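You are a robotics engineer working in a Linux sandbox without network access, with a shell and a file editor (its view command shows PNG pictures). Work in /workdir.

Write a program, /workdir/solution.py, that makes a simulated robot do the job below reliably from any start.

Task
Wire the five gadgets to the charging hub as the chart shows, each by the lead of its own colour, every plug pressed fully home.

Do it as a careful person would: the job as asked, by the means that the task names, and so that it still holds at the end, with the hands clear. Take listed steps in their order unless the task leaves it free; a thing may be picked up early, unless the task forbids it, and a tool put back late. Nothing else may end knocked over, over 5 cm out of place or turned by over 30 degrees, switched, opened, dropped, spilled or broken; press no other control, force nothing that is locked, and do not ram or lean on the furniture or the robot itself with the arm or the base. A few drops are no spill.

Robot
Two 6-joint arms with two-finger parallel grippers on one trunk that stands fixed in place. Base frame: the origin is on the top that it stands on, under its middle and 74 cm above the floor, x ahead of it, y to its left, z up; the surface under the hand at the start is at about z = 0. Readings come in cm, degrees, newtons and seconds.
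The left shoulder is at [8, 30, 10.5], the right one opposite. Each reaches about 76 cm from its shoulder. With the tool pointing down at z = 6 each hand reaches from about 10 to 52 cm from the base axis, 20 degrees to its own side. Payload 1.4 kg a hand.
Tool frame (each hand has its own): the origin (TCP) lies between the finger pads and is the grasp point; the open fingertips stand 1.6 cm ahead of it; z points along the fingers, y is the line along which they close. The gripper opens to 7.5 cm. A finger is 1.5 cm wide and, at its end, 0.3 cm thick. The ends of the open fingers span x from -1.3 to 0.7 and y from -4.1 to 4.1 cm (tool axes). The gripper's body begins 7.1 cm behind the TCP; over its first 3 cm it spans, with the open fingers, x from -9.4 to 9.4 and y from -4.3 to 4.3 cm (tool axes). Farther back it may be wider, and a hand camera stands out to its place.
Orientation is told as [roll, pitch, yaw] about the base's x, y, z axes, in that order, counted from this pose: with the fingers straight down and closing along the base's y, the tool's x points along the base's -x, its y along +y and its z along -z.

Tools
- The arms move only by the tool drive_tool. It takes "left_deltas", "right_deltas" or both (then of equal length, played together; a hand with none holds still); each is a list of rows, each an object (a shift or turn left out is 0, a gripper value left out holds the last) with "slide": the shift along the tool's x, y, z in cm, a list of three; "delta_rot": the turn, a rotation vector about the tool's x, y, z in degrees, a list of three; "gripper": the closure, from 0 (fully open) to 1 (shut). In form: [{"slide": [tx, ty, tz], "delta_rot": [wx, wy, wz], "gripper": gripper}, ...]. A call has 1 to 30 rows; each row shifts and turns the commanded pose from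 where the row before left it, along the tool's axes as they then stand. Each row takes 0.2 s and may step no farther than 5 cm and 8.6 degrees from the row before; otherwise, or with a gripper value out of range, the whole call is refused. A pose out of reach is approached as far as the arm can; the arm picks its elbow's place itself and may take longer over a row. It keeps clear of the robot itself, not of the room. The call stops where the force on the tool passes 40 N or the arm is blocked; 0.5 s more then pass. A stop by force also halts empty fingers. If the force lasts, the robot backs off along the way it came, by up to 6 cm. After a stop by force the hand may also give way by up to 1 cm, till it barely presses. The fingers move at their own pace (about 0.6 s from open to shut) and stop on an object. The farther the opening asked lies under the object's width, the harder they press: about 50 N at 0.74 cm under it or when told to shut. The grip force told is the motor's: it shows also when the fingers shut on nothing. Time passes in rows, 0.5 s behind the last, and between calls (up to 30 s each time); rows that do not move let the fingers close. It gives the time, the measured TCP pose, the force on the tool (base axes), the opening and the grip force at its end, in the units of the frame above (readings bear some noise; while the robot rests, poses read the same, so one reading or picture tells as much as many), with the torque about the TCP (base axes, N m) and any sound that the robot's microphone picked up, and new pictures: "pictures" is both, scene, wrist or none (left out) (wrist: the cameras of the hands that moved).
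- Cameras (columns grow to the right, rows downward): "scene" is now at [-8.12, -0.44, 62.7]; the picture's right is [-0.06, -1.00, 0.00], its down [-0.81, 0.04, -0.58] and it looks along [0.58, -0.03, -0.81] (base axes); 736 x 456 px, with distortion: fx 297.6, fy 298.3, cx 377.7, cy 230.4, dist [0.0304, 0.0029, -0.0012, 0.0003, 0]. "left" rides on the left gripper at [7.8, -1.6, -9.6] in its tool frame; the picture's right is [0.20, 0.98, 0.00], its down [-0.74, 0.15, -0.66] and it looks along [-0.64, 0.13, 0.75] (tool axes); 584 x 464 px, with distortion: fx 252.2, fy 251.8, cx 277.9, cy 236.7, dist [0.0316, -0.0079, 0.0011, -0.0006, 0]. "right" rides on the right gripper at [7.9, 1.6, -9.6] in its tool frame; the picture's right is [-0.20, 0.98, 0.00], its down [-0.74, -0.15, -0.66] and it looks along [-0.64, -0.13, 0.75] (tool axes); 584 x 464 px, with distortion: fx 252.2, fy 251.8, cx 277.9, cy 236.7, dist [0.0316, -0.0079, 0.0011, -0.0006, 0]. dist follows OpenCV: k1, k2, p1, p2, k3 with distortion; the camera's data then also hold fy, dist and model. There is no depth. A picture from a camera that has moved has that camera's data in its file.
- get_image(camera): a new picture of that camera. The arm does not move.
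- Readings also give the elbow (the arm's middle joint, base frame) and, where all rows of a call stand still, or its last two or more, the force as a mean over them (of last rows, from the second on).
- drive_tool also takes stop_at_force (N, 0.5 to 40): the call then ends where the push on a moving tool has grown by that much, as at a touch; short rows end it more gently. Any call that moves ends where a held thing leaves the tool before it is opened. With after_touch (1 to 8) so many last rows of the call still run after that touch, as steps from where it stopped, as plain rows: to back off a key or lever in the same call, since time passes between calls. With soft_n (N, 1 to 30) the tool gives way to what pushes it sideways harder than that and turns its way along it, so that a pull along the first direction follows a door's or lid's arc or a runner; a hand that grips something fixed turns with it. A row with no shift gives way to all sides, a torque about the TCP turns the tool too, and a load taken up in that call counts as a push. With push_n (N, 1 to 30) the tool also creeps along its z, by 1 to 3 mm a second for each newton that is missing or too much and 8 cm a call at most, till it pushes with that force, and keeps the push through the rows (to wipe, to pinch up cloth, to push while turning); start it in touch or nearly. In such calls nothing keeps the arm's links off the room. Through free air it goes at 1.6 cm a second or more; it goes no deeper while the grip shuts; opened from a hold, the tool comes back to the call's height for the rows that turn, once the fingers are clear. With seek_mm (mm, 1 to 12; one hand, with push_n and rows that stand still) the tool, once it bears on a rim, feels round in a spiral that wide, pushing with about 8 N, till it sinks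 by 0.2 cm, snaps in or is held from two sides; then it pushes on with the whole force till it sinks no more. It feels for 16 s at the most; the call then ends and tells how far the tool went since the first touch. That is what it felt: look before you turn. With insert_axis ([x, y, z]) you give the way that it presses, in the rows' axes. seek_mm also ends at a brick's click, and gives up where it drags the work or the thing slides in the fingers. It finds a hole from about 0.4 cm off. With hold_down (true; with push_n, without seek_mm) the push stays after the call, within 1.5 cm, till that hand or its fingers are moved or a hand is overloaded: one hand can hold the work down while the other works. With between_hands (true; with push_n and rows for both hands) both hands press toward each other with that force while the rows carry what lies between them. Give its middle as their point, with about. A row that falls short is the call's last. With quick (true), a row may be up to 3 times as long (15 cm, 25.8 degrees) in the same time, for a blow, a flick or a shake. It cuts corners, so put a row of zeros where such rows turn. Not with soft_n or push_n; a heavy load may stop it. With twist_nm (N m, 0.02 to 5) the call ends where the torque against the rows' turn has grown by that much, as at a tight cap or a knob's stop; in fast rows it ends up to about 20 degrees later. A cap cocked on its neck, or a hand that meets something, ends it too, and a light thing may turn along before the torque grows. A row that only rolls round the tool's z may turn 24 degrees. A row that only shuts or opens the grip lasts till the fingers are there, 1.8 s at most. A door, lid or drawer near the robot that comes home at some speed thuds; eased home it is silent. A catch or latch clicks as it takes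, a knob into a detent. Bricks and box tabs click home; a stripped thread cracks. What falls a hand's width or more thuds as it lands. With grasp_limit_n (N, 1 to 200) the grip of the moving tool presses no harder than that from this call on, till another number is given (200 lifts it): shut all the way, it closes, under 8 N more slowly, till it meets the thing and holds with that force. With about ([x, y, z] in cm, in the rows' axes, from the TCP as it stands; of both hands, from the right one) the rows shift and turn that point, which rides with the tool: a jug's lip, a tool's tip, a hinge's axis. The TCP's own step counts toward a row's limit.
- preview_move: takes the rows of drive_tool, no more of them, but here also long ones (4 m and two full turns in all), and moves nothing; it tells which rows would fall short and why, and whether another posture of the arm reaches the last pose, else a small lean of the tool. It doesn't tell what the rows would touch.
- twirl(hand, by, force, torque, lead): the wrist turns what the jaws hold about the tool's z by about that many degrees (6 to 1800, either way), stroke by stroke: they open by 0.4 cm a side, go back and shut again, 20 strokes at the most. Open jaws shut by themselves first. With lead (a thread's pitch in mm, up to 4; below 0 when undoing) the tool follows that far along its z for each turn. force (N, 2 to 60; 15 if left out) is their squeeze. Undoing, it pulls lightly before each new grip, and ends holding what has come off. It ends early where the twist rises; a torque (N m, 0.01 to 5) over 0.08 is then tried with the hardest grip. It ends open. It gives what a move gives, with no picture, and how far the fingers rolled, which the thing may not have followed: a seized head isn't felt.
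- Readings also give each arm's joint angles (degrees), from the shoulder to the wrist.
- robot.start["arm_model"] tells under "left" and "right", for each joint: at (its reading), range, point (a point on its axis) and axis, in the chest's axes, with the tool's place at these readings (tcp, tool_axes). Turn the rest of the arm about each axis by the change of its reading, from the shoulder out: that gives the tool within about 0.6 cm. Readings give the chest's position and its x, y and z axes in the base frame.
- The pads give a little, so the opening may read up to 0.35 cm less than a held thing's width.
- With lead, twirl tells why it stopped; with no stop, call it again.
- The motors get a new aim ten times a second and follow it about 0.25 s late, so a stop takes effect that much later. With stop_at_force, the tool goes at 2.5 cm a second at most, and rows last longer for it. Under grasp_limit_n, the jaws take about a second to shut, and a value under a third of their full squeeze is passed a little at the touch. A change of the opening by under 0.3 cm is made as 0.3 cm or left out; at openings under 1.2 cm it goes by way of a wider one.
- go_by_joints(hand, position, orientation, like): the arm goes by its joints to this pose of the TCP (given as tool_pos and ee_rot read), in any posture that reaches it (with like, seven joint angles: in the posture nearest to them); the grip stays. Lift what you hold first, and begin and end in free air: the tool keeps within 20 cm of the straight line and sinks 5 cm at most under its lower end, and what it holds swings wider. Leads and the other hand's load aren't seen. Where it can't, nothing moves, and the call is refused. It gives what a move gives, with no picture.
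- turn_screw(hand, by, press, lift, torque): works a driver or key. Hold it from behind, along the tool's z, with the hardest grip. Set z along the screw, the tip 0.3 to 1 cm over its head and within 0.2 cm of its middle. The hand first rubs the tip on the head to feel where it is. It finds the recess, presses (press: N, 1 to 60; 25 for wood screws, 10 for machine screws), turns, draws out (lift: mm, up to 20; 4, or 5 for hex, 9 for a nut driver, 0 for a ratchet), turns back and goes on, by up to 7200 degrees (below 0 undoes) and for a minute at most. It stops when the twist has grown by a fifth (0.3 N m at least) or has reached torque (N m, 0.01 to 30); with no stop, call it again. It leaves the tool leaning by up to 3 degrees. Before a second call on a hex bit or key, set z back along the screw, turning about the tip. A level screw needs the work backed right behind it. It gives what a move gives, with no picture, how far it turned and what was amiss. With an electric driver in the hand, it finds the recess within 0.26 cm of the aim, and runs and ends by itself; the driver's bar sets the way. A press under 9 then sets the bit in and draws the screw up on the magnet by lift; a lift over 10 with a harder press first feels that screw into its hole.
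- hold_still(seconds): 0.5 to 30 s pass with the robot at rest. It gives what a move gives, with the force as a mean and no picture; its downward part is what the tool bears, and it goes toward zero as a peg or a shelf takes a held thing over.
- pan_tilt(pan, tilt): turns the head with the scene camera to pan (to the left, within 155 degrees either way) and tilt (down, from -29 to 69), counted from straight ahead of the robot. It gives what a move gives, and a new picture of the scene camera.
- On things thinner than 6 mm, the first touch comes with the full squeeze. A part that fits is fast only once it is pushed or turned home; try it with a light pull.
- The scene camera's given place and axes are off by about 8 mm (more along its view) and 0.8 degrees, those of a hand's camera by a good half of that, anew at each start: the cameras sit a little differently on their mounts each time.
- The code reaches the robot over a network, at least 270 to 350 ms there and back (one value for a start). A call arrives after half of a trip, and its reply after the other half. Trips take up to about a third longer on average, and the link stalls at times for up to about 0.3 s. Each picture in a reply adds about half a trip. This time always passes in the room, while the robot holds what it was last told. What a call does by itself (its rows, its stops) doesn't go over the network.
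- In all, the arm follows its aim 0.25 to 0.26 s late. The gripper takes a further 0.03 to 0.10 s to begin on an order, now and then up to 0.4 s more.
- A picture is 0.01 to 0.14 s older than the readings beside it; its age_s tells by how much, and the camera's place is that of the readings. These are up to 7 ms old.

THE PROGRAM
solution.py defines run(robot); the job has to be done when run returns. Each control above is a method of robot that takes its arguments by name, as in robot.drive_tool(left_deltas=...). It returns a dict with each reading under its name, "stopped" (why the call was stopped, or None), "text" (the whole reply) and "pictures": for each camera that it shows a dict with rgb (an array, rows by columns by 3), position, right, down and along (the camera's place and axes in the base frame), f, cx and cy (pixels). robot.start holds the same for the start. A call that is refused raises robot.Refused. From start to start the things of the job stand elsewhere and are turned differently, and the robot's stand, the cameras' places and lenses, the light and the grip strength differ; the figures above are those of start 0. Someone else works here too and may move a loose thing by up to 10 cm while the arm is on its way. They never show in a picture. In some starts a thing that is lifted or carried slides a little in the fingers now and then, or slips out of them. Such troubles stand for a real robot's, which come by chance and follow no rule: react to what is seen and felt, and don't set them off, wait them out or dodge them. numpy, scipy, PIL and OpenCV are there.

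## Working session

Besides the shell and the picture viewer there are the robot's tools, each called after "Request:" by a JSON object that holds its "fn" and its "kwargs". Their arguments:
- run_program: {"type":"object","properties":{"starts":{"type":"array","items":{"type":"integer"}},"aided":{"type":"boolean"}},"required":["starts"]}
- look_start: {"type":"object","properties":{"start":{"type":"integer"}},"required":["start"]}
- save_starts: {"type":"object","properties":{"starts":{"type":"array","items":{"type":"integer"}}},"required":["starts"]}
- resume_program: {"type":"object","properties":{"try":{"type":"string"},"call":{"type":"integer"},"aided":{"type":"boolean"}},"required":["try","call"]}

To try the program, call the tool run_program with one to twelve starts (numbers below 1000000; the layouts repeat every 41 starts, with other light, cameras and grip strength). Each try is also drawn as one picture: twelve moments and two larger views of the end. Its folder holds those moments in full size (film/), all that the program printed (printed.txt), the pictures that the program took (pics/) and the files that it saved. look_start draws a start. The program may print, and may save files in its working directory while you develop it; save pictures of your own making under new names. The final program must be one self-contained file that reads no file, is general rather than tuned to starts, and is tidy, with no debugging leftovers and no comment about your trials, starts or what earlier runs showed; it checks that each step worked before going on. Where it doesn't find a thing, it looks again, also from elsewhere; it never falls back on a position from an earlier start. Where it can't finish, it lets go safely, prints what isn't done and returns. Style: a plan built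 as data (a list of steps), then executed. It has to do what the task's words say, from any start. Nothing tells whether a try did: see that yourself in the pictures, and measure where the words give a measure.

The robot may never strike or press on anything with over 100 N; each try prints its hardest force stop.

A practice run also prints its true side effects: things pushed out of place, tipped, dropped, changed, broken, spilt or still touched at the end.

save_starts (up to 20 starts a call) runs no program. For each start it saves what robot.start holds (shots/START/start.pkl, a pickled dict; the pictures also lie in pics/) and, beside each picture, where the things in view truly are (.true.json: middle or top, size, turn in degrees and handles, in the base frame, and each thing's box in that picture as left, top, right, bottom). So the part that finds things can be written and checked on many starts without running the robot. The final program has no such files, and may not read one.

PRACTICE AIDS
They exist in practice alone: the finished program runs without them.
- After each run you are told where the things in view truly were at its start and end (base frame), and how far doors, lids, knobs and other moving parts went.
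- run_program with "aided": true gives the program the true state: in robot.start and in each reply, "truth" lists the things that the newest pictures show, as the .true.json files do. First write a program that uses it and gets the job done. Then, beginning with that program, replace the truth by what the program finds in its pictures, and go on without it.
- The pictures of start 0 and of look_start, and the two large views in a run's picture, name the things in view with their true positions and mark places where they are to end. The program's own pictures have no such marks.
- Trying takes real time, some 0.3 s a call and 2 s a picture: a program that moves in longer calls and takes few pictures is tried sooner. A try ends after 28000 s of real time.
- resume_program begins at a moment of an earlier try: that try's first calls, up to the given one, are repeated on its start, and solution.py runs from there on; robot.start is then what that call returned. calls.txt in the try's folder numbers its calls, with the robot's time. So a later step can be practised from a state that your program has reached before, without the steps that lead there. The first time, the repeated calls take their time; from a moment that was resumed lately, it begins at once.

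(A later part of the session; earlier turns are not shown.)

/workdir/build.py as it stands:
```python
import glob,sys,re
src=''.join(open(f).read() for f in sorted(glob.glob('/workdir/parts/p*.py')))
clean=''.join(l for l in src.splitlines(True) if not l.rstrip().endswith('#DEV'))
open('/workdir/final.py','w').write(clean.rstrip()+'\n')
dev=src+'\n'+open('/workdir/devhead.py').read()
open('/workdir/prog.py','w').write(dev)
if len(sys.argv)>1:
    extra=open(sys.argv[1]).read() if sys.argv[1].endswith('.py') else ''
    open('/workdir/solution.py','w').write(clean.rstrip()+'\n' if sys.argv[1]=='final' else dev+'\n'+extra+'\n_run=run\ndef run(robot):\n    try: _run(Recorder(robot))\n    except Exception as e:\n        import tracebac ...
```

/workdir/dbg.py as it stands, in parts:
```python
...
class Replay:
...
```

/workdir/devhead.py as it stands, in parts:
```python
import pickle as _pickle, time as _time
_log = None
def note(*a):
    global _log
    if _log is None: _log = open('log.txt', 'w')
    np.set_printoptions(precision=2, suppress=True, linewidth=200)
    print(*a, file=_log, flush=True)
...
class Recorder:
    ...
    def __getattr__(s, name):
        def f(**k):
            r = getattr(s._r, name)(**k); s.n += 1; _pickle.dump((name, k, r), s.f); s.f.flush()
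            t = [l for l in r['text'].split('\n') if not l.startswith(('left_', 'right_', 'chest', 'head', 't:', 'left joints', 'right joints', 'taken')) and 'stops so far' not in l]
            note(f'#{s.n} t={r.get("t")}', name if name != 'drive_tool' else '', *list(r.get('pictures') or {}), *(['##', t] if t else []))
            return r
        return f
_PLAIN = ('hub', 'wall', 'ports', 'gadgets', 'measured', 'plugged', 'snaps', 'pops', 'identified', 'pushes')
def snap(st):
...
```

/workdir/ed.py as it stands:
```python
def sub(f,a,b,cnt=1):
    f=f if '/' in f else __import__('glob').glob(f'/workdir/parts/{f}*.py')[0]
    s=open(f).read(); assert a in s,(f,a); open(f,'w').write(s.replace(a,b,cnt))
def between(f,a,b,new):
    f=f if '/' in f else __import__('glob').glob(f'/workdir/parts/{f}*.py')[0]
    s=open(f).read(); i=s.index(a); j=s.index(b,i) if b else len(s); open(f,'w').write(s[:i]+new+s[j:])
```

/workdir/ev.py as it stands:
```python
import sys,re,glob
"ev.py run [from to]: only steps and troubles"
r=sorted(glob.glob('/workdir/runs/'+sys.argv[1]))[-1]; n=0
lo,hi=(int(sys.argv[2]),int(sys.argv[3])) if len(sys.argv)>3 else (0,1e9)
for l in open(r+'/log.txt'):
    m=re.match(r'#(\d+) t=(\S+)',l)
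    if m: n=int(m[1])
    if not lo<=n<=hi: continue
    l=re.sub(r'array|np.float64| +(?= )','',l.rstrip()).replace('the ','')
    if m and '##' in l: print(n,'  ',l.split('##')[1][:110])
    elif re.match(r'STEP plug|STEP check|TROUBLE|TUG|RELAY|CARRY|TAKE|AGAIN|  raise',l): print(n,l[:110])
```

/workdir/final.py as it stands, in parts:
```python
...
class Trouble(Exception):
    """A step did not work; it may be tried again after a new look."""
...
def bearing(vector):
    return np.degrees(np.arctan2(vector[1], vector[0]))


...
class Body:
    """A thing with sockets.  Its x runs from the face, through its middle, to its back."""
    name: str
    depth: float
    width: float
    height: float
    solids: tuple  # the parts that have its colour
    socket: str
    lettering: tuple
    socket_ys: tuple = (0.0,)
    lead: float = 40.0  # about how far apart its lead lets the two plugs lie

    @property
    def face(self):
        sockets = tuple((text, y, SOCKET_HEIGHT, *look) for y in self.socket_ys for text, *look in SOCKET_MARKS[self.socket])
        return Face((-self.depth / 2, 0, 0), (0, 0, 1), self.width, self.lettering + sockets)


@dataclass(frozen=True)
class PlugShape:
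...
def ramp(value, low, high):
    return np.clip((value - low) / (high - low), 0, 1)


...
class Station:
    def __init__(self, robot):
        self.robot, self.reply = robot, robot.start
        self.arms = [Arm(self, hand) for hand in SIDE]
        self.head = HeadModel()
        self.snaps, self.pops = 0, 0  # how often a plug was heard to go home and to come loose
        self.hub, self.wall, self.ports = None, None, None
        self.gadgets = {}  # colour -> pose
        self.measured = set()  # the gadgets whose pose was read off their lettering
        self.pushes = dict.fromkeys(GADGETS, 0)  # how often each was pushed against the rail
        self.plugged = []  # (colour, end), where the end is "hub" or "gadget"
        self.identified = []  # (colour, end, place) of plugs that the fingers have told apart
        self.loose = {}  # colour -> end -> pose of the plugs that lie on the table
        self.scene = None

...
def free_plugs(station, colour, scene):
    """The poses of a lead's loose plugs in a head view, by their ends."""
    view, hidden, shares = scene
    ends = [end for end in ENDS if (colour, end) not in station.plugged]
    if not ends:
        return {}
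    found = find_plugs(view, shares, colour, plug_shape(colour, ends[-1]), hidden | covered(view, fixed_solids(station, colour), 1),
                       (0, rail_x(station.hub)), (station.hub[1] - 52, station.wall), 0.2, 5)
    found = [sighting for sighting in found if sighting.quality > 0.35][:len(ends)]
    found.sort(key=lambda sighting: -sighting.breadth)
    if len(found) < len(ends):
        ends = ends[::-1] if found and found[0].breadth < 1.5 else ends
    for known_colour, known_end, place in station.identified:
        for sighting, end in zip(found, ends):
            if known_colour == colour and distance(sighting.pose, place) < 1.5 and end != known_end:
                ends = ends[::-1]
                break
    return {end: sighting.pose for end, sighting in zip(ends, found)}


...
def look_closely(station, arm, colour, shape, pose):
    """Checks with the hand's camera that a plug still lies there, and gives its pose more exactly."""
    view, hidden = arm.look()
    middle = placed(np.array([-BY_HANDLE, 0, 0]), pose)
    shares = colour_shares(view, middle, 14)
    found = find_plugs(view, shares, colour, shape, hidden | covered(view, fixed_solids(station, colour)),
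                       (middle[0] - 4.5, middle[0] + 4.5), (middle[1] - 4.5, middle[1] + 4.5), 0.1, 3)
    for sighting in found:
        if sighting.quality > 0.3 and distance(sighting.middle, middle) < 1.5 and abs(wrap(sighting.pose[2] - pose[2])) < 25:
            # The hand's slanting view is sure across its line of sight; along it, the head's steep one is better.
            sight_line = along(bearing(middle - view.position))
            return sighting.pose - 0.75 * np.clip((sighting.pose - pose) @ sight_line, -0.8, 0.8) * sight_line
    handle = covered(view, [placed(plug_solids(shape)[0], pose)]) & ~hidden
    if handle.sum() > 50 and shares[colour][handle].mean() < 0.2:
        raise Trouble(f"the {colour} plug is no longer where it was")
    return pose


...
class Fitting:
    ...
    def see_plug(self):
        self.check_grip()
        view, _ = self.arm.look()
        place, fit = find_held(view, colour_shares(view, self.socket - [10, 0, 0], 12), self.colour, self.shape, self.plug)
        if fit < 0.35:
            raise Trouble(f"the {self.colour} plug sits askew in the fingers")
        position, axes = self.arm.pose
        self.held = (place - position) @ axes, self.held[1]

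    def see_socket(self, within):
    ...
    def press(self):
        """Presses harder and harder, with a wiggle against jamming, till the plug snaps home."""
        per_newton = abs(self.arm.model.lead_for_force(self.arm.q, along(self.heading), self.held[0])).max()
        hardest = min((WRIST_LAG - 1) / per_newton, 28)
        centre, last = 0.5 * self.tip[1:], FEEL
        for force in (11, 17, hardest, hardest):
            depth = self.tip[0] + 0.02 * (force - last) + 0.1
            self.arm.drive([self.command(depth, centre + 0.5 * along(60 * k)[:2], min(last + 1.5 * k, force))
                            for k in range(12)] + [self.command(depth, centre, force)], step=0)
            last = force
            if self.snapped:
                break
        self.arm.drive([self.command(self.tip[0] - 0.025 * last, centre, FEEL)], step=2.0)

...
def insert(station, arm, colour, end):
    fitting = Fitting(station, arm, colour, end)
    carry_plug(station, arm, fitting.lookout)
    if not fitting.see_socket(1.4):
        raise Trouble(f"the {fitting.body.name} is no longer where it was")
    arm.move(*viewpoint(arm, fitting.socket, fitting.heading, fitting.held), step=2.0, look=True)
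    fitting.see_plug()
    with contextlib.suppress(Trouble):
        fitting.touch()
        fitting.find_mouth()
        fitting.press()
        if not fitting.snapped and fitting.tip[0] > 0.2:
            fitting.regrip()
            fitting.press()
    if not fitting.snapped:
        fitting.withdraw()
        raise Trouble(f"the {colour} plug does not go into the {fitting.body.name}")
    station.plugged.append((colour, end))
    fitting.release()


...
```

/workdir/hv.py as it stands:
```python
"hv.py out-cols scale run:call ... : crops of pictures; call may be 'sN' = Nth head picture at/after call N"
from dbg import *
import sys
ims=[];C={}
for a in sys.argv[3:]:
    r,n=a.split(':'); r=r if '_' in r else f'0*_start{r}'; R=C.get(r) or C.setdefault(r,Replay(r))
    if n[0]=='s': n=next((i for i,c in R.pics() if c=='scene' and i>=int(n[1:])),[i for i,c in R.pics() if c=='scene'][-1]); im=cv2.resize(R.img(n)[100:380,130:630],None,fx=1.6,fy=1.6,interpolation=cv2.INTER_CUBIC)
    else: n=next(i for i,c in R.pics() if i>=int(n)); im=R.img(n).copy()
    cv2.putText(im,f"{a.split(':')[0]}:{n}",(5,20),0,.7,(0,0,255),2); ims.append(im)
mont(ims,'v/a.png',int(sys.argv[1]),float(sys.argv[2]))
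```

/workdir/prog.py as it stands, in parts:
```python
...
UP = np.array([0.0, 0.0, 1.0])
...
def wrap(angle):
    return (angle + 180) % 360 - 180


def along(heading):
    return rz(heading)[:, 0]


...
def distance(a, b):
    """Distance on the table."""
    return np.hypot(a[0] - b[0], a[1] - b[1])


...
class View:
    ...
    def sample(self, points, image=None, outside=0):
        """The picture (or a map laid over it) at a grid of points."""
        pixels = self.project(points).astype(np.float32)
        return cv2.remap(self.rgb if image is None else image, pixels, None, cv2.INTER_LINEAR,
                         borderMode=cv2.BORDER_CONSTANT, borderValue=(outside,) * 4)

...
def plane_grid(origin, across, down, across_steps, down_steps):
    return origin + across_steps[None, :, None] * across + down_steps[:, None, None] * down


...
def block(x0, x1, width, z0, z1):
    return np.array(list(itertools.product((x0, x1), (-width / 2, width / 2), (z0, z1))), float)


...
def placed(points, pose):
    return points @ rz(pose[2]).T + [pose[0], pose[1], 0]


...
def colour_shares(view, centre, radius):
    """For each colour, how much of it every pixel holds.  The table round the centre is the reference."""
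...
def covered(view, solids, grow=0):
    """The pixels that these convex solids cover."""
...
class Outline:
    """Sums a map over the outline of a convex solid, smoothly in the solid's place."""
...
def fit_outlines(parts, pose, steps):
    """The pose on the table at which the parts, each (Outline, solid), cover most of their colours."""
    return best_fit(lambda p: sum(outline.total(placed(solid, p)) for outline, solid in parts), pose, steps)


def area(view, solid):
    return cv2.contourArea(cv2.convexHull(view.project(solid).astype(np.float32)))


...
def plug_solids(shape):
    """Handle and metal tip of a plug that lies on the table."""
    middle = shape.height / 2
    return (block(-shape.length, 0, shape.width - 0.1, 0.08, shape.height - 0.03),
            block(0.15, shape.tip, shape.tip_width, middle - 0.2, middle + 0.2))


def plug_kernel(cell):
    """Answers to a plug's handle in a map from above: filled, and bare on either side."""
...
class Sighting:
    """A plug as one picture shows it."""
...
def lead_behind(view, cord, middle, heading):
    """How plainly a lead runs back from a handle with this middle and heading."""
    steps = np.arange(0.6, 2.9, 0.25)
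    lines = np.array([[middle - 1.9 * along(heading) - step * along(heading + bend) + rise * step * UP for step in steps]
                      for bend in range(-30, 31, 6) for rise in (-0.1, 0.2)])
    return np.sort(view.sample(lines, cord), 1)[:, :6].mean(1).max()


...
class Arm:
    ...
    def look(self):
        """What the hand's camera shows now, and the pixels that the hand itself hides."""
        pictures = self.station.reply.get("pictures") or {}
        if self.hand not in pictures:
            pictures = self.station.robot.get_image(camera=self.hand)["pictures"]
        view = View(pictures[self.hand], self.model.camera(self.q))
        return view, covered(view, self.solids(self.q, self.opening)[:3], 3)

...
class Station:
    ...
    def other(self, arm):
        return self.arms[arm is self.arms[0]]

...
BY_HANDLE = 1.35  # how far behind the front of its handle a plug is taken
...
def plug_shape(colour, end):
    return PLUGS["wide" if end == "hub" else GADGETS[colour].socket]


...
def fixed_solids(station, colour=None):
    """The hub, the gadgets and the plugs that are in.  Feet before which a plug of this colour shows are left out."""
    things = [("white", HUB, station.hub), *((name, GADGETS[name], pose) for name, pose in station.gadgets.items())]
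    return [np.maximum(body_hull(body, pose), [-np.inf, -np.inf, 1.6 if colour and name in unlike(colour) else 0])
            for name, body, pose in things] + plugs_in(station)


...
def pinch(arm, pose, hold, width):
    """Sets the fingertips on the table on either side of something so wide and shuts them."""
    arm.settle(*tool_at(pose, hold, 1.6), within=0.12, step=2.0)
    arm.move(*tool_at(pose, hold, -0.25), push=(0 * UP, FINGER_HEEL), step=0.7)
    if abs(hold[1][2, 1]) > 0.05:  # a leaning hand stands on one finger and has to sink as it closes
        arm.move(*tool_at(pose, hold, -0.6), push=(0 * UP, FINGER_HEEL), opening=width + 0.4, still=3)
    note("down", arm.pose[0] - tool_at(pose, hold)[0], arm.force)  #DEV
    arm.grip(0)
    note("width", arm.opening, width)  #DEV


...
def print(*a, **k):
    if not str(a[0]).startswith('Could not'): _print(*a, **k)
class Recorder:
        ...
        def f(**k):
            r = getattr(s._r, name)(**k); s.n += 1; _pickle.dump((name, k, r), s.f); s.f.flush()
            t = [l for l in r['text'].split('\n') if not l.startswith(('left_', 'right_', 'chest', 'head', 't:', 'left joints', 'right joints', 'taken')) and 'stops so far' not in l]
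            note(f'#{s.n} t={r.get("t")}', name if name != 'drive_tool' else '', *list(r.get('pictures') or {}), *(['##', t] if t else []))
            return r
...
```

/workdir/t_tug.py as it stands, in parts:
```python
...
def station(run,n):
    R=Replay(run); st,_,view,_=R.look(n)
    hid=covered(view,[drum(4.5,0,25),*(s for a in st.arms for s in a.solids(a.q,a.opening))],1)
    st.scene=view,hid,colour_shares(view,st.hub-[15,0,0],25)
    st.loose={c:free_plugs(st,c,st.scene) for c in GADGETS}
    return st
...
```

```bash
cd /workdir && grep -n 'close look\|colour there' runs/020_start90/log.txt runs/020_start92/log.txt | cut -c1-230; python3 hv.py 3 0.75 020_start90:s182 020_start90:184 020_start90:s278 020_start90:280 020_start90:s345 020_start90:347
```

```text
runs/020_start90/log.txt:260:close look [ 37.21   7.56 116.09] [([0.11, 0.53, -0.61], 1.0, 1.5), ([-3.97, -1.3, 6.0], 1.0, 1.97)]
runs/020_start90/log.txt:342:close look [28.49 -4.54 16.91] [([-0.2, -0.03, -0.54], 1.0, 1.48)]
runs/020_start90/log.txt:557:close look [ 29.17 -11.17  -5.74] [([-0.32, 0.1, -1.92], 1.0, 1.45)]
runs/020_start90/log.txt:648:close look [ 30.5    2.71 121.22] [([0.15, -0.13, 0.32], 1.0, 1.93)]
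runs/020_start90/log.txt:839:close look [ 35.44 -16.84 -57.19] [([-1.52, 2.71, 168.82], 0.89, 1.32)]
runs/020_start90/log.txt:840:  colour there 1042 0.7275998
runs/020_start90/log.txt:946:close look [ 35.9  -36.06  -3.78] [([-3.03, 0.05, -175.51], 0.57, 1.85)]
runs/020_start90/log.txt:947:  colour there 1086 0.8558559
runs/020_start90/log.txt:1043:close look [ 38.8  -35.93   3.78] [([-0.03, -0.0, 8.8], 0.38, 1.8)]
runs/020_start90/log.txt:1088:close look [ 30.31 -10.03  86.77] [([-0.0, -0.18, -2.32], 0.88, 1.8)]
runs/020_start90/log.txt:1273:close look [ 24.43  28.28 117.58] [([0.18, 0.41, 1.64], 1.0, 1.19)]
runs/020_start90/log.txt:1351:close look [33.83 39.68 92.67] [([0.47, -0.4, 1.74], 0.85, 1.02)]
runs/020_start90/log.txt:1510:close look [25.85 25.85 42.25] [([-0.02, -0.07, 0.94], 0.82, 1.08)]
runs/020_start90/log.txt:1578:close look [ 18.02  33.66 117.58] [([0.22, 0.36, 1.51], 1.0, 1.69)]
runs/020_start90/log.txt:1661:close look [25.23 29.07 39.14] [([0.04, 0.1, 1.39], 0.79, 1.59)]
runs/020_start90/log.txt:1726:close look [ 13.74  -4.73 124.17] [([0.32, -0.23, 0.2], 1.0, 1.39), ([-2.94, -2.61, -11.0], 1.0, 1.96)]
runs/020_start90/log.txt:1793:close look [ 12.07 -10.18 103.73] [([0.13, 0.18, 1.08], 1.0, 1.89)]
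runs/020_start90/log.txt:1838:close look [31.66  2.86 44.62] [([-0.03, -0.22, -1.52], 1.0, 1.87)]
runs/020_start90/log.txt:1969:close look [33.41 22.35 99.48] [([0.19, 0.14, 2.96], 1.0, 1.4)]
runs/020_start90/log.txt:2013:close look [32.   25.47 10.43] [([-2.45, -0.83, -33.21], 1.0, 2.08)]
runs/020_start90/log.txt:2014:  colour there 1118 0.94675636
runs/020_start90/log.txt:2057:close look [29.87 24.47 -2.66] [([1.6, 1.01, 20.53], 1.0, 1.55), ([-0.11, 0.38, 8.37], 1.0, 1.75)]
runs/020_start90/log.txt:2097:close look [34.9  18.07 -7.27] [([1.73, 1.0, 25.61], 1.0, 1.65), ([-0.4, -0.04, -6.16], 1.0, 1.85)]
runs/020_start90/log.txt:2212:close look [ 23.51  15.28 -43.78] [([2.48, 0.08, 29.55], 1.0, 1.66), ([-1.87, 2.29, 179.91], 1.0, 2.01)]
runs/020_start90/log.txt:2213:  colour there 1124 0.7989538
runs/020_start90/log.txt:2328:close look [ 22.03  12.99 -32.04] [([0.07, 0.21, -0.59], 1.0, 1.85), ([2.89, 3.05, 25.95], 0.65, 1.44)]
runs/020_start90/log.txt:2370:close look [31.77 12.6  -4.1 ] [([-0.18, 0.18, 3.6], 1.0, 1.78), ([-1.47, 4.55, 35.78], 0.63, 1.66)]
runs/020_start90/log.txt:2539:close look [ 40.11  -9.62 -35.92] [([-0.08, 0.12, 1.34], 1.0, 1.56)]
runs/020_start90/log.txt:2615:close look [34.76 -9.85 -0.51] [([-0.39, 0.02, -3.14], 1.0, 1.47)]
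runs/020_start90/log.txt:2721:close look [38.34 -9.17  4.06] [([-0.17, 0.09, 0.94], 1.0, 1.54)]
runs/020_start90/log.txt:2797:close look [ 36.62 -34.83 -51.89] [([-0.13, -0.05, -4.96], 0.58, 1.72)]
runs/020_start90/log.txt:2902:close look [ 36.23 -36.57 -41.87] [([-2.21, 1.98, 181.82], 0.57, 1.73)]
runs/020_start90/log.txt:2903:  colour there 1047 0.8527758
runs/020_start90/log.txt:3008:close look [33.2  21.29 96.99] [([0.14, 0.15, 3.19], 1.0, 1.4)]
runs/020_start90/log.txt:3053:close look [31.96 24.8  38.18] [([0.02, -0.11, 0.31], 1.0, 1.37)]
runs/020_start90/log.txt:3239:close look [ 36.14 -36.51 -41.88] [([-2.15, 2.02, 178.14], 0.63, 1.74)]
runs/020_start90/log.txt:3240:  colour there 1049 0.83657277
runs/020_start90/log.txt:3341:close look [ 35.49 -35.7  -34.72] [([0.29, -0.03, 15.61], 0.82, 1.8)]
runs/020_start90/log.txt:3459:close look [32.31 14.77 17.1 ] [([-2.1, -0.56, -177.54], 0.03, 0.86), ([-0.51, 0.53, 148.86], -0.21, 1.29)]
runs/020_start90/log.txt:3460:  colour there 1159 0.45728162
runs/020_start92/log.txt:228:close look [35.67 -7.38 83.19] [([-4.31, 0.98, -9.75], 1.0, 1.88), ([-0.08, 0.06, -5.58], 1.0, 1.44)]
runs/020_start92/log.txt:278:close look [35.78 -9.94 32.62] [([-0.13, 0.12, 0.86], 1.0, 1.45), ([-4.49, 0.75, -114.65], 0.55, 2.19)]
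runs/020_start92/log.txt:344:close look [ 30.48 -10.26  75.72] [([-0.08, 0.15, -3.4], 1.0, 1.85)]
runs/020_start92/log.txt:409:close look [32.03 36.49 60.02] [([-3.64, 2.03, -10.01], 1.0, 1.72), ([-0.01, 0.08, 0.85], 0.97, 1.06)]
runs/020_start92/log.txt:478:close look [28.32 38.92 53.18] [([0.02, 0.27, 0.88], 1.0, 1.53)]
runs/020_start92/log.txt:584:close look [25.46  3.92 82.49] [([-4.28, 0.58, -9.32], 1.0, 2.06), ([-0.18, 0.13, 4.49], 1.0, 1.65)]
runs/020_start92/log.txt:692:close look [36.1  -5.41  3.26] [([-0.08, -0.06, -1.01], 1.0, 1.54)]
runs/020_start92/log.txt:738:close look [ 23.6    1.44 102.35] [([-0.2, 0.17, 1.18], 1.0, 2.03)]
runs/020_start92/log.txt:839:close look [ 27.34 -23.68  78.43] [([0.05, -0.21, 1.11], 1.0, 1.33)]
runs/020_start92/log.txt:903:close look [ 17.36 -14.74  83.27] [([-0.12, 0.13, 2.07], 1.0, 1.88)]
runs/020_start92/log.txt:945:close look [23.48 -4.48 36.6 ] [([0.13, 0.02, 0.28], 1.0, 1.92)]
runs/020_start92/log.txt:1042:close look [ 31.99  29.67 106.61] [([-0.21, 0.19, 4.57], 1.0, 1.4), ([-4.21, -1.34, -0.63], 1.0, 1.86)]
runs/020_start92/log.txt:1120:close look [32.36 34.55 18.02] [([0.02, 0.13, 0.16], 1.0, 1.46)]
runs/020_start92/log.txt:1229:close look [36.17 11.61 10.9 ] [([0.47, 0.08, 0.64], 0.91, 1.45)]
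runs/020_start92/log.txt:1273:close look [24.48 29.8  86.95] [([0.01, 0.29, 0.26], 1.0, 1.93)]
runs/020_start92/log.txt:1438:close look [ 40.38 -12.87 -43.73] [([0.49, -0.51, -0.37], 0.96, 0.95)]
runs/020_start92/log.txt:1563:close look [33.54 21.53 60.77] [([0.04, 0.56, -6.87], 0.99, 1.45)]
runs/020_start92/log.txt:1641:close look [26.06 22.17 50.93] [([0.21, 0.57, -4.84], 0.82, 1.36)]
runs/020_start92/log.txt:1713:close look [35.22 21.45 19.98] [([-2.58, -0.92, -178.86], 0.76, 1.34)]
runs/020_start92/log.txt:1714:  colour there 1131 0.79029465
runs/020_start92/log.txt:1798:close look [29.13 27.74 44.8 ] [([0.31, 0.33, -2.22], 0.95, 1.34)]
runs/020_start92/log.txt:1878:close look [ 36.65  24.96 109.5 ] [([-0.14, -0.36, 4.84], 1.0, 1.51)]
runs/020_start92/log.txt:2045:close look [28.68  9.35 42.28] [([-0.02, 0.08, 2.41], 1.0, 1.58)]
runs/020_start92/log.txt:2123:close look [ 39.12 -14.63 -28.24] [([0.13, 0.03, 5.99], 1.0, 1.62)]
runs/020_start92/log.txt:2284:close look [ 39.52 -14.85 -12.71] [([0.21, 0.02, 1.21], 1.0, 1.58)]
runs/020_start92/log.txt:2362:close look [ 39.2  -13.93 -10.9 ] [([-0.01, 0.02, 0.94], 1.0, 1.58)]
runs/020_start92/log.txt:2464:close look [ 39.24 -10.95  -2.51] [([0.6, 0.05, -0.4], 0.96, 0.97)]
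```

View /workdir/v/a.png

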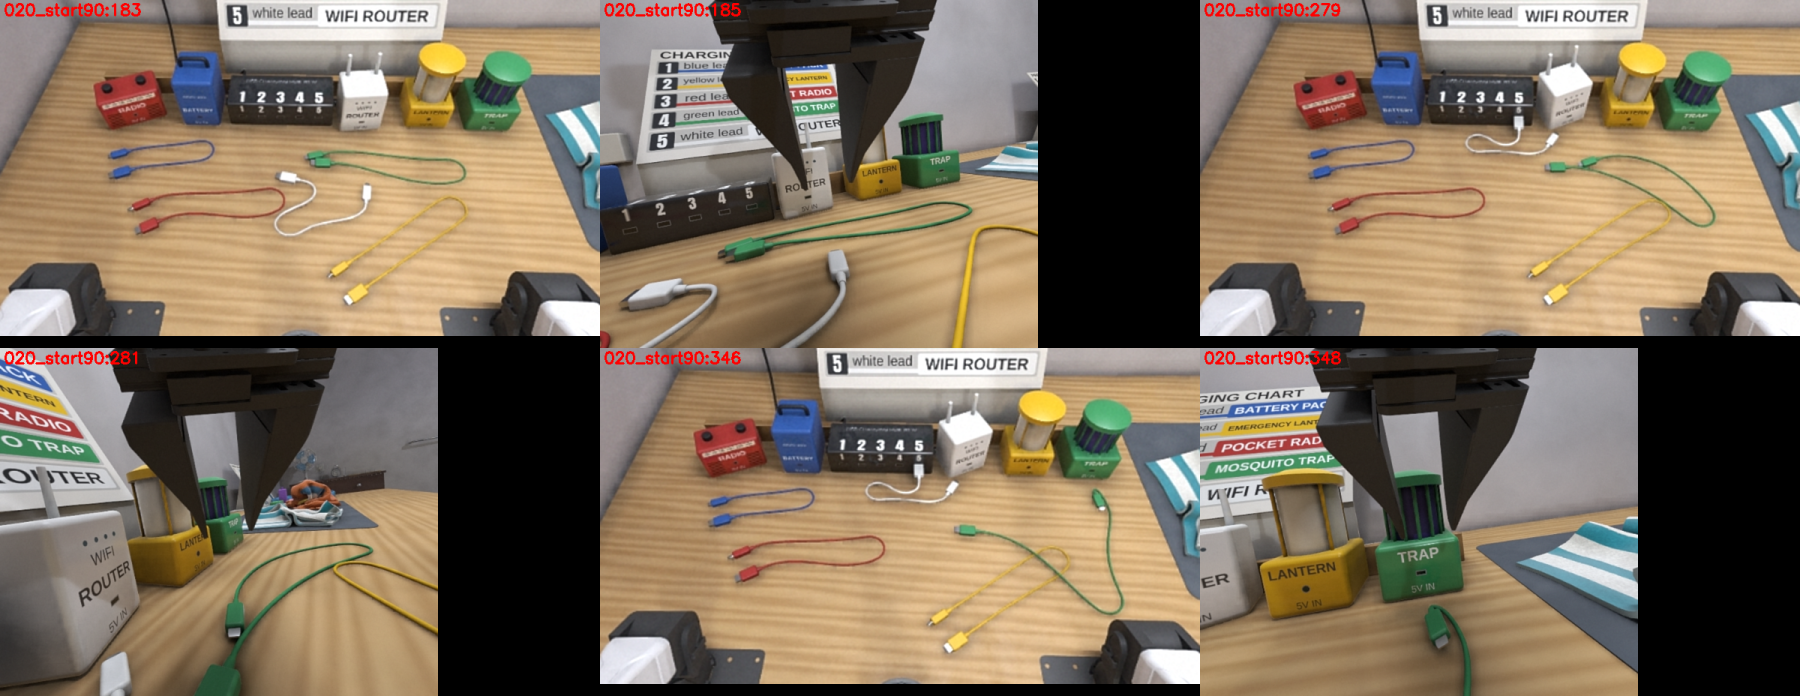

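```bash
cd /workdir && python3 - <<'EOF'
from ed import *
between('p3','def plug_solids','def plug_kernel','''def plug_solids(shape):
    """Handle, metal tip and cord sleeve of a plug that lies on the table."""
    middle = shape.height / 2
    return (block(-shape.length, 0, shape.width - 0.1, 0.08, shape.height - 0.03),
            block(0.15, shape.tip, shape.tip_width, middle - 0.2, middle + 0.2),
            block(-shape.length - 0.7, -shape.length - 0.15, 0.45, middle - 0.2, middle + 0.2))


''')
between('p3','def find_plugs','def find_wall','''def fit_plug(view, shares, colour, shape, hidden, middle, heading):
    """Fits a plug to the handle that shows at this place, trying both ways along this heading."""
    own, cord = (np.where(hidden, np.float32(0), shares[name]) for name in (colour, colour + " cord"))
    inside = plane_grid(middle, along(heading), along(heading + 90), np.linspace(-1, 1, 9), np.linspace(-0.4, 0.4, 5))
    level = max(np.median(view.sample(inside, own)), 0.3)
    coloured = Outline(view, np.where(hidden, -0.3, 2 * np.minimum(own / level, 1) - 1))
    metal = Outline(view, shares["grey"] - 0.4 - (own if colour != "white" else 0))
    handle, tip, sleeve = plug_solids(shape)
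    leads = {way: lead_behind(view, cord, middle, way) for way in (heading, heading + 180)}
    fits = []
    for way in (way for way in leads if leads[way] > max(leads.values()) - 0.45):
        pose, total = fit_outlines([(coloured, handle), (metal, tip)], (*(middle + 1.35 * along(way))[:2], way), (0.3, 0.3, 8))
        size, centre = area(view, placed(handle, pose)), placed(np.array([-1.35, 0, 0.5]), pose)
        lead = lead_behind(view, cord, centre, pose[2])
        fits.append(((total + coloured.total(placed(sleeve, pose))) / size + 0.35 * lead, total / size, lead, pose, centre))
    _, filled, lead, pose, centre = max(fits, key=lambda fit: fit[0])
    section = view.sample(plane_grid(centre, along(pose[2]), along(pose[2] + 90),
                                     np.linspace(-0.8, 0.8, 9), np.arange(-1.6, 1.65, 0.1)), own / level)
    quality = min(filled / 0.6, 1) * (0.5 + 0.5 * min(lead / 0.5, 1))
    sighting = Sighting(np.array([*pose[:2], wrap(pose[2])]), quality, 0.1 * np.median(section.sum(0)) * level ** 0.5)
    sighting.debug = level, np.median(view.sample(inside, shares["white"])), [round(float(f[0]), 2) for f in fits]  #DEV
    return sighting


def find_plugs(view, shares, colour, shape, hidden, x_range, y_range, cell, count):
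    """The likeliest plugs of one colour that lie on the table, best first."""
    xs, ys = np.arange(*x_range, cell), np.arange(*y_range, cell)
    above = view.sample(plane_grid(0.6 * UP, along(0), along(90), xs, ys),
                        shares["bright white" if colour == "white" else colour] * ~hidden)
    kernel = plug_kernel(cell).astype(np.float32)
    centre = (len(kernel) - 1) / 2
    headings = np.arange(0, 180, 15)
    scores = np.array([cv2.filter2D(above, -1, cv2.warpAffine(
        kernel, cv2.getRotationMatrix2D((centre, centre), -float(h), 1), kernel.shape)) for h in headings])
    best = scores.max(0)
    found = []
    for _ in range(count):
        row, column = np.unravel_index(best.argmax(), best.shape)
        strength = best[row, column]
        if strength < 0.2:
            break
        cv2.circle(best, (int(column), int(row)), int(1.5 / cell), 0, -1)
        sighting = fit_plug(view, shares, colour, shape, hidden, np.array([xs[column], ys[row], 0.5]),
                            headings[scores[:, row, column].argmax()])
        sighting.quality *= min(strength / 0.4, 1)
        if all(distance(sighting.middle, other.middle) > 1.1 for other in found):
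            found.append(sighting)
    return sorted(found, key=lambda sighting: -sighting.quality)


''')
EOF
python3 build.py; cat > t_close.py <<'EOF'
from dbg import *
import prog,sys
prog.note=lambda *a:None
def closes(run):
    R=Replay(run); n=0; last=None
    for l in open(R.run+'/log.txt'):
        m=re.match(r'#(\d+) ',l)
        if m: n=int(m[1])
        m=re.match(r'(TAKE|RELAY) (\w+) (\w+)',l)
        if m: last=m[2],m[3]
        m=re.match(r'close look \[(.*?)\]',l)
        if m: yield R,n,*last,np.array(m[1].split(),float)
if __name__=='__main__':
  for run in sys.argv[1:]:
    for R,n,colour,end,pose in closes(run):
        st,arm,view,hidden=R.look(n); shape=plug_shape(colour,end)
        middle = placed(np.array([-BY_HANDLE, 0, 0]), pose); shares = colour_shares(view, middle, 14)
        found = find_plugs(view, shares, colour, shape, hidden | covered(view, fixed_solids(st, colour)),(middle[0] - 4.5, middle[0] + 4.5), (middle[1] - 4.5, middle[1] + 4.5), 0.1, 3)
        found=[s for s in found if distance(s.middle,middle)<1.5]
        print(run[-2:],n,colour,end,[(round(wrap(s.pose[2]-pose[2])),round(float(s.quality),2),round(float(s.breadth),2),round(float(s.debug[0]),2),round(float(s.debug[1]),2),s.debug[2]) for s in found])
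EOF
python3 t_close.py 020_start90 020_start92 | cut -c1-150
```

```text
90 94 white gadget [(-1, 1.0, 1.51, 1.0, 1.0, [1.28])]
90 119 white gadget [(0, 1.0, 1.49, 1.0, 1.0, [1.33])]
90 185 white gadget [(-2, 1.0, 1.45, 1.0, 1.0, [1.3])]
90 216 white hub [(0, 1.0, 1.93, 1.0, 1.0, [1.27])]
90 281 green gadget [(169, 0.9, 1.32, 1.0, 0.0, [0.94, 0.68])]
90 316 green gadget [(-175, 0.57, 1.85, 1.0, 0.0, [0.62, 0.78])]
90 348 green hub [(-178, 0.38, 1.78, 1.0, 0.0, [0.4, 0.46])]
90 362 green hub [(-2, 0.88, 1.8, 1.0, 0.0, [0.97])]
90 425 red gadget [(1, 1.0, 1.2, 0.74, 0.0, [1.23])]
90 448 red gadget [(2, 0.87, 1.03, 0.76, 0.0, [1.0])]
90 501 red gadget [(1, 0.83, 1.08, 0.86, 0.0, [0.97])]
90 523 red hub [(2, 1.0, 1.69, 0.82, 0.0, [1.16])]
90 551 red hub [(1, 0.77, 1.58, 0.86, 0.0, [0.89])]
90 572 yellow gadget [(0, 1.0, 1.39, 1.0, 0.0, [1.09])]
90 594 yellow hub [(1, 1.0, 1.89, 1.0, 0.0, [1.22])]
90 610 yellow hub [(-2, 1.0, 1.87, 1.0, 0.0, [1.08])]
90 654 blue gadget [(3, 1.0, 1.4, 0.97, 0.0, [1.21])]
90 670 blue gadget []
90 684 blue gadget [(9, 1.0, 1.75, 0.99, 0.0, [1.2])]
90 698 blue gadget [(-156, 1.0, 1.88, 0.99, 0.0, [1.06, 1.09])]
90 737 blue hub [(28, 1.0, 2.17, 0.99, 0.0, [1.09, 1.1])]
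90 776 blue hub [(-1, 1.0, 1.85, 0.96, 0.0, [1.21])]
90 791 blue hub [(4, 1.0, 1.78, 1.0, 0.0, [1.1])]
90 841 white gadget [(1, 1.0, 1.56, 1.0, 1.0, [1.35])]
90 865 white gadget [(-3, 1.0, 1.47, 1.0, 1.0, [1.23])]
90 898 white gadget [(1, 1.0, 1.54, 1.0, 1.0, [1.24])]
90 924 green gadget [(173, 0.63, 1.73, 1.0, 0.0, [0.8, 0.66])]
90 960 green gadget [(-178, 0.58, 1.73, 1.0, 0.0, [0.77, 0.63])]
90 996 blue gadget [(3, 1.0, 1.4, 0.97, 0.0, [1.2])]
90 1013 blue gadget [(0, 1.0, 1.38, 1.0, 0.0, [1.09])]
90 1066 green gadget [(178, 0.63, 1.74, 1.0, 0.0, [0.78, 0.63])]
90 1100 green gadget [(16, 0.81, 1.8, 1.0, 0.0, [0.76, 0.78])]
90 1137 blue gadget [(-178, 0.02, 0.87, 0.86, 0.0, [0.03, 0.09])]
92 87 green gadget [(-6, 1.0, 1.44, 1.0, 0.0, [1.13])]
92 105 green gadget [(1, 1.0, 1.45, 1.0, 0.0, [1.09])]
92 126 green hub [(-3, 1.0, 1.85, 1.0, 0.0, [1.13])]
92 147 red gadget [(1, 1.0, 1.07, 0.79, 0.0, [1.09])]
92 170 red hub [(1, 1.0, 1.52, 0.8, 0.0, [1.06])]
92 204 white gadget [(4, 1.0, 1.65, 1.0, 1.0, [1.47])]
92 238 white gadget [(-1, 1.0, 1.54, 1.0, 1.0, [1.36])]
92 253 white hub [(1, 1.0, 2.03, 1.0, 1.0, [1.41])]
92 287 yellow gadget [(1, 1.0, 1.33, 1.0, 0.0, [1.14])]
92 308 yellow hub [(2, 1.0, 1.88, 1.0, 0.0, [1.29])]
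92 323 yellow hub [(0, 1.0, 1.92, 1.0, 0.0, [1.15])]
92 354 blue gadget [(4, 1.0, 1.4, 0.97, 0.0, [1.15])]
92 380 blue gadget [(0, 1.0, 1.46, 1.0, 0.0, [1.16])]
92 415 blue gadget [(3, 0.93, 1.45, 0.93, 0.0, [1.01])]
92 429 blue hub [(0, 1.0, 1.93, 1.0, 0.0, [1.2])]
92 479 blue gadget [(0, 0.96, 0.95, 0.39, 1.0, [1.3])]
92 521 blue gadget [(-7, 0.99, 1.45, 0.92, 0.0, [1.05])]
92 547 blue gadget [(-5, 0.83, 1.36, 0.87, 0.0, [0.93])]
92 570 blue gadget [(1, 1.0, 1.33, 0.96, 0.0, [1.09, 0.86])]
92 596 blue gadget [(-2, 0.95, 1.34, 0.94, 0.0, [1.05])]
92 621 white gadget [(1, 1.0, 1.5, 1.0, 1.0, [1.33])]
92 673 white gadget [(2, 1.0, 1.58, 1.0, 1.0, [1.4])]
92 697 white gadget [(6, 1.0, 1.63, 1.0, 1.0, [1.19])]
92 742 white gadget [(1, 1.0, 1.58, 1.0, 1.0, [1.26])]
92 766 white gadget [(1, 1.0, 1.57, 1.0, 1.0, [1.24])]
92 793 blue gadget [(0, 0.96, 0.97, 0.39, 1.0, [1.25])]
```

```bash
cd /workdir && python3 - <<'EOF'
from ed import *
sub('p3','''    quality = min(filled / 0.6, 1) * (0.5 + 0.5 * min(lead / 0.5, 1))
''','''    quality = min(filled / 0.6, 1) * (0.5 + 0.5 * min(lead / 0.5, 1))
    if colour == "blue":  # a white plug in the shade is bluish
        quality *= ramp(level, 0.4, 0.6)
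''')
sub('p6','''        self.loose = {}''','''        self.second_look = None  # (colour, sighting) of a plug that, from close by, lay otherwise than the head saw it
        self.loose = {}''')
sub('p8','''    found.sort(key=lambda sighting: -sighting.breadth)
''','''    if station.second_look and station.second_look[0] == colour:
        closer = station.second_look[1]
        found = [replace(s, pose=closer.pose) if distance(s.middle, closer.middle) < 1.3 else s for s in found]
    found.sort(key=lambda sighting: -sighting.breadth)
''')
between('p8','''    for sighting in found:
        if sighting.quality > 0.3 and distance''','''    handle = covered(view, [placed(plug_solids''','''    found = [sighting for sighting in found if sighting.quality > 0.3 and distance(sighting.middle, middle) < 1.5]
    for sighting in found:
        if abs(wrap(sighting.pose[2] - pose[2])) < 25:
            # The hand's slanting view is sure across its line of sight; along it, the head's steep one is better.
            sight_line = along(bearing(middle - view.position))
            return sighting.pose - 0.75 * np.clip((sighting.pose - pose) @ sight_line, -0.8, 0.8) * sight_line
    if found and not station.second_look:
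        station.second_look = colour, found[0]
        raise Trouble(f"the {colour} plug points another way than it seemed")
''')
sub('p8','''    note("down", arm.pose[0]''','''    arm.station.second_look = None
    note("down", arm.pose[0]''')
sub('p8','''        if fit < 0.35:
            raise Trouble(f"the {self.colour} plug sits askew in the fingers")
        position, axes = self.arm.pose
        self.held = (place - position) @ axes, self.held[1]
''','''        if fit > 0.35:
            position, axes = self.arm.pose
            self.held = (place - position) @ axes, self.held[1]
''')
sub('p8','''            last = force
            if self.snapped:
                break''','''            last = force
            if self.snapped or self.gives_way:
                break''')
sub('p8','''    @property
    def lookout(self):''','''    @property
    def gives_way(self):
        """Whether the tip has gone deeper than the socket is, so that the gadget must be sliding."""
        return self.tip[0] > self.shape.tip + 1.2

    @property
    def lookout(self):''')
sub('/workdir/devhead.py',"'pushes')","'pushes', 'second_look')")
EOF
python3 build.py; grep -n 'nowhere\|no hand' runs/020_start*/log.txt | grep TROUBLE | cut -c1-120 | head -20; for s in 86 98 89; do python3 ev.py 020_start$s | grep 'nowhere\|no hand' | grep TROU | head -2; done; grep -h '^press' runs/020_start{82,93,98}/log.txt | grep True | cut -c1-70 | head -30
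```

```text
runs/020_start83/log.txt:22:TROUBLE a gadget is nowhere to be seen
runs/020_start83/log.txt:29:TROUBLE a gadget is nowhere to be seen
runs/020_start86/log.txt:1171:TROUBLE the red plug for the gadget is nowhere to be seen
runs/020_start86/log.txt:1185:TROUBLE the red plug for the gadget is nowhere to be seen
runs/020_start89/log.txt:1327:TROUBLE no hand can get at the yellow plug
runs/020_start89/log.txt:1341:TROUBLE no hand can get at the yellow plug
runs/020_start89/log.txt:1438:TROUBLE no hand can get at the yellow plug
runs/020_start89/log.txt:1452:TROUBLE no hand can get at the yellow plug
runs/020_start89/log.txt:1673:TROUBLE no hand can get at the yellow plug
runs/020_start89/log.txt:1687:TROUBLE no hand can get at the yellow plug
runs/020_start90/log.txt:3202:TROUBLE no hand can get at the blue plug
runs/020_start90/log.txt:3442:TROUBLE no hand can get at the blue plug
runs/020_start98/log.txt:1655:TROUBLE the green plug for the gadget is nowhere to be seen
runs/020_start98/log.txt:1667:TROUBLE the green plug for the gadget is nowhere to be seen
runs/020_start98/log.txt:1893:TROUBLE the green plug for the gadget is nowhere to be seen
runs/020_start99/log.txt:1438:TROUBLE no hand can get at the blue plug
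runs/020_start99/log.txt:1450:TROUBLE no hand can get at the blue plug
runs/020_start99/log.txt:1481:TROUBLE no hand can get at the blue plug
runs/020_start99/log.txt:1493:TROUBLE no hand can get at the blue plug
390 TROUBLE red plug for gadget is nowhere to be seen
391 TROUBLE red plug for gadget is nowhere to be seen
565 TROUBLE green plug for gadget is nowhere to be seen
566 TROUBLE green plug for gadget is nowhere to be seen
430 TROUBLE no hand can get at yellow plug
431 TROUBLE no hand can get at yellow plug
press 11 [0.83 0.04 0.44] [-12.1   0.7   1.6] True
press 17 [ 1.21 -0.15  0.36] [-16.9   0.4   0.4] True
press 17 [ 0.93 -0.08  0.25] [-17.4   0.8   2. ] True
press 17 [ 1.14 -0.26  0.31] [-16.1  -1.1   0.1] True
press 17 [ 0.87 -0.3   0.15] [-14.8  -0.5  -0.7] True
press 17 [ 1.19 -0.13  0.28] [-16.5  -0.6   0.2] True
press 17 [ 1.27 -0.1   0.44] [-17.1  -1.    1.3] True
press 17 [ 1.17 -0.14  0.27] [-15.5  -2.   -2. ] True
press 17 [ 1.05 -0.14  0.37] [-16.8  -0.4  -1.2] True
press 17 [ 1.32 -0.29  0.19] [-17.2   0.7   1.1] True
press 17 [ 0.97 -0.33  0.38] [-18.9  -1.    5.5] True
press 11 [1.02 0.03 0.25] [-10.4  -0.7   0.3] True
press 11 [ 0.82 -0.34  0.03] [-7.9  0.3 -0.4] True
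press 23.2 [1.32 0.1  0.58] [-28.5  -0.3   2.3] True
press 11 [ 1.13 -0.2   0.34] [-8.9 -0.8 -0.3] True
press 17 [ 1.17 -0.03  0.24] [-19.1   0.3   2.6] True
press 17 [ 1.21 -0.42  0.58] [-16.8  -0.4   1.7] True
press 17 [1.18 0.13 0.39] [-17.1  -0.6   0.1] True
press 17 [ 0.97 -0.14  0.43] [-17.2  -1.8   1.2] True
press 17 [ 1.24 -0.05  0.38] [-15.2   0.2  -0.9] True
press 17 [ 1.22 -0.14  0.37] [-18.1   0.6   2.1] True
press 17 [ 1.13 -0.16  0.27] [-15.8   1.    0.4] True
press 17 [ 0.85 -0.13  0.71] [-15.1   7.5  -0.2] True
press 17 [1.29 0.39 0.22] [-15.7   0.    0.4] True
press 17 [ 1.19 -0.1   0.4 ] [-16.2  -0.6   0.5] True
press 17 [1.32 0.17 0.34] [-17.1   1.4   0.7] True
press 17 [ 1.1  -0.04  0.47] [-23.7  -0.4   2.7] True
press 11 [ 1.09 -0.15  0.34] [-9.7  0.8  1. ] True
press 17 [0.93 0.12 0.53] [-18.9  -0.2   1.1] True
```

```bash
cd /workdir && python3 - <<'EOF'
from ed import *
sub('p8','if not fitting.snapped and fitting.tip[0] > 0.2:','if not (fitting.snapped or fitting.gives_way) and fitting.tip[0] > 0.2:')
EOF
python3 build.py; python3 ev.py 020_start99 | grep 'no hand' | grep TROU | head -1;python3 ev.py 020_start90 | grep 'no hand' | grep TROU | head -1;  python3 hv.py 3 0.8 020_start86:s390 020_start98:s565 020_start89:s430 020_start99:s470 020_start90:s1050 020_start83:s8
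```

```text
488 TROUBLE no hand can get at blue plug
1061 TROUBLE no hand can get at blue plug
```

View /workdir/v/a.png

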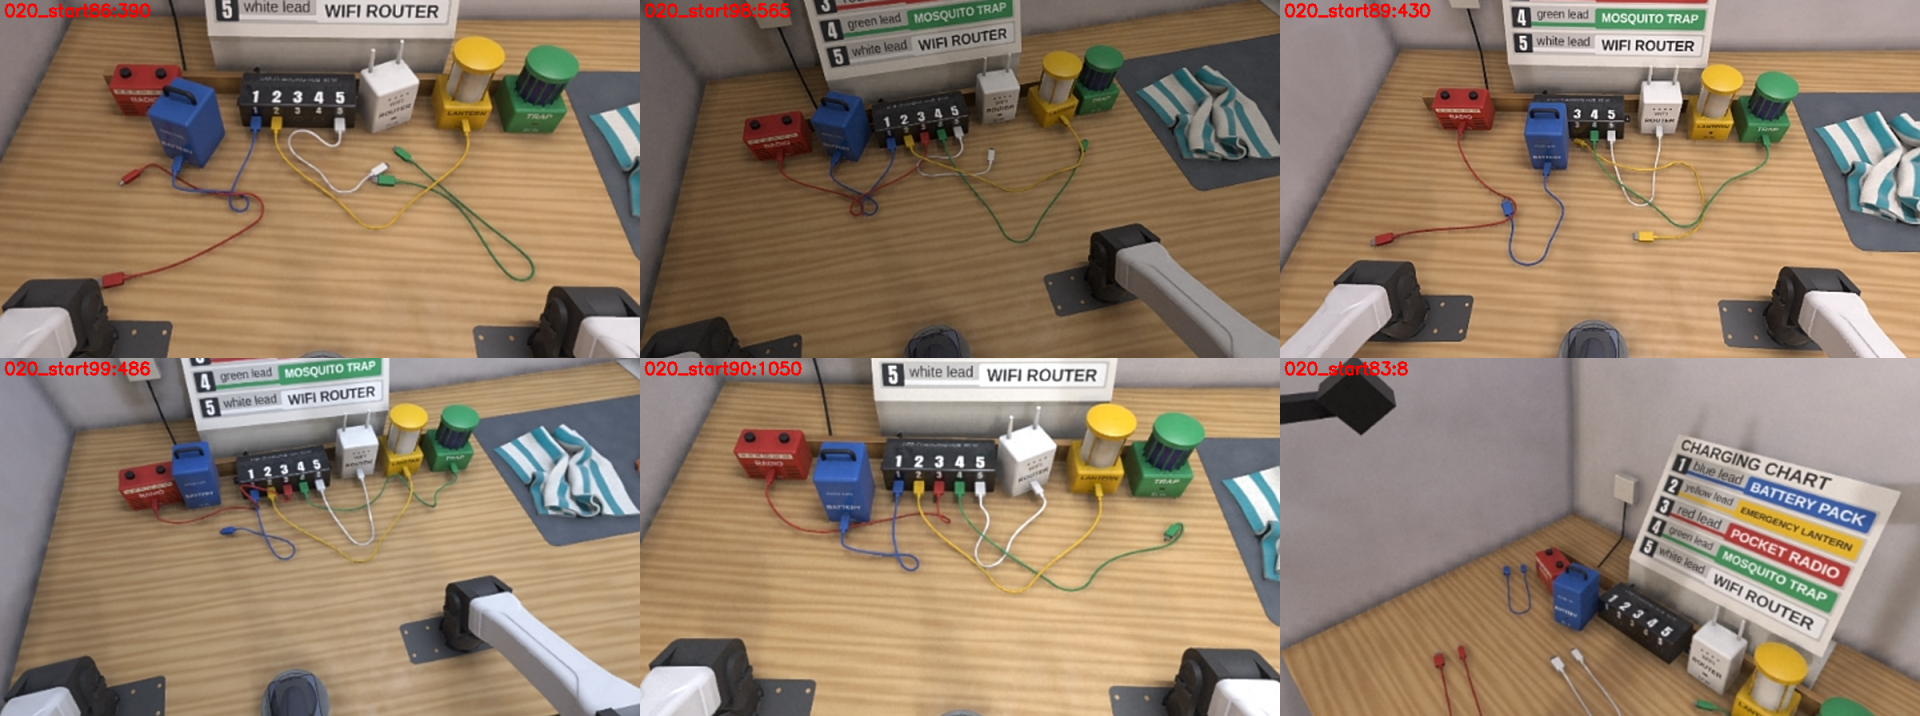

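```bash
cd /workdir && python3 - <<'EOF'
from ed import *
sub('/workdir/devhead.py',"        def f(**k):\n","        def f(**k):\n            if s.n > LIMIT: raise RuntimeError('call limit')\n")
sub('/workdir/devhead.py',"_log = None\n","_log = None\nLIMIT = 620\n")
EOF
python3 build.py dev && python3 -c "import solution"
```

```text
(no output)
```

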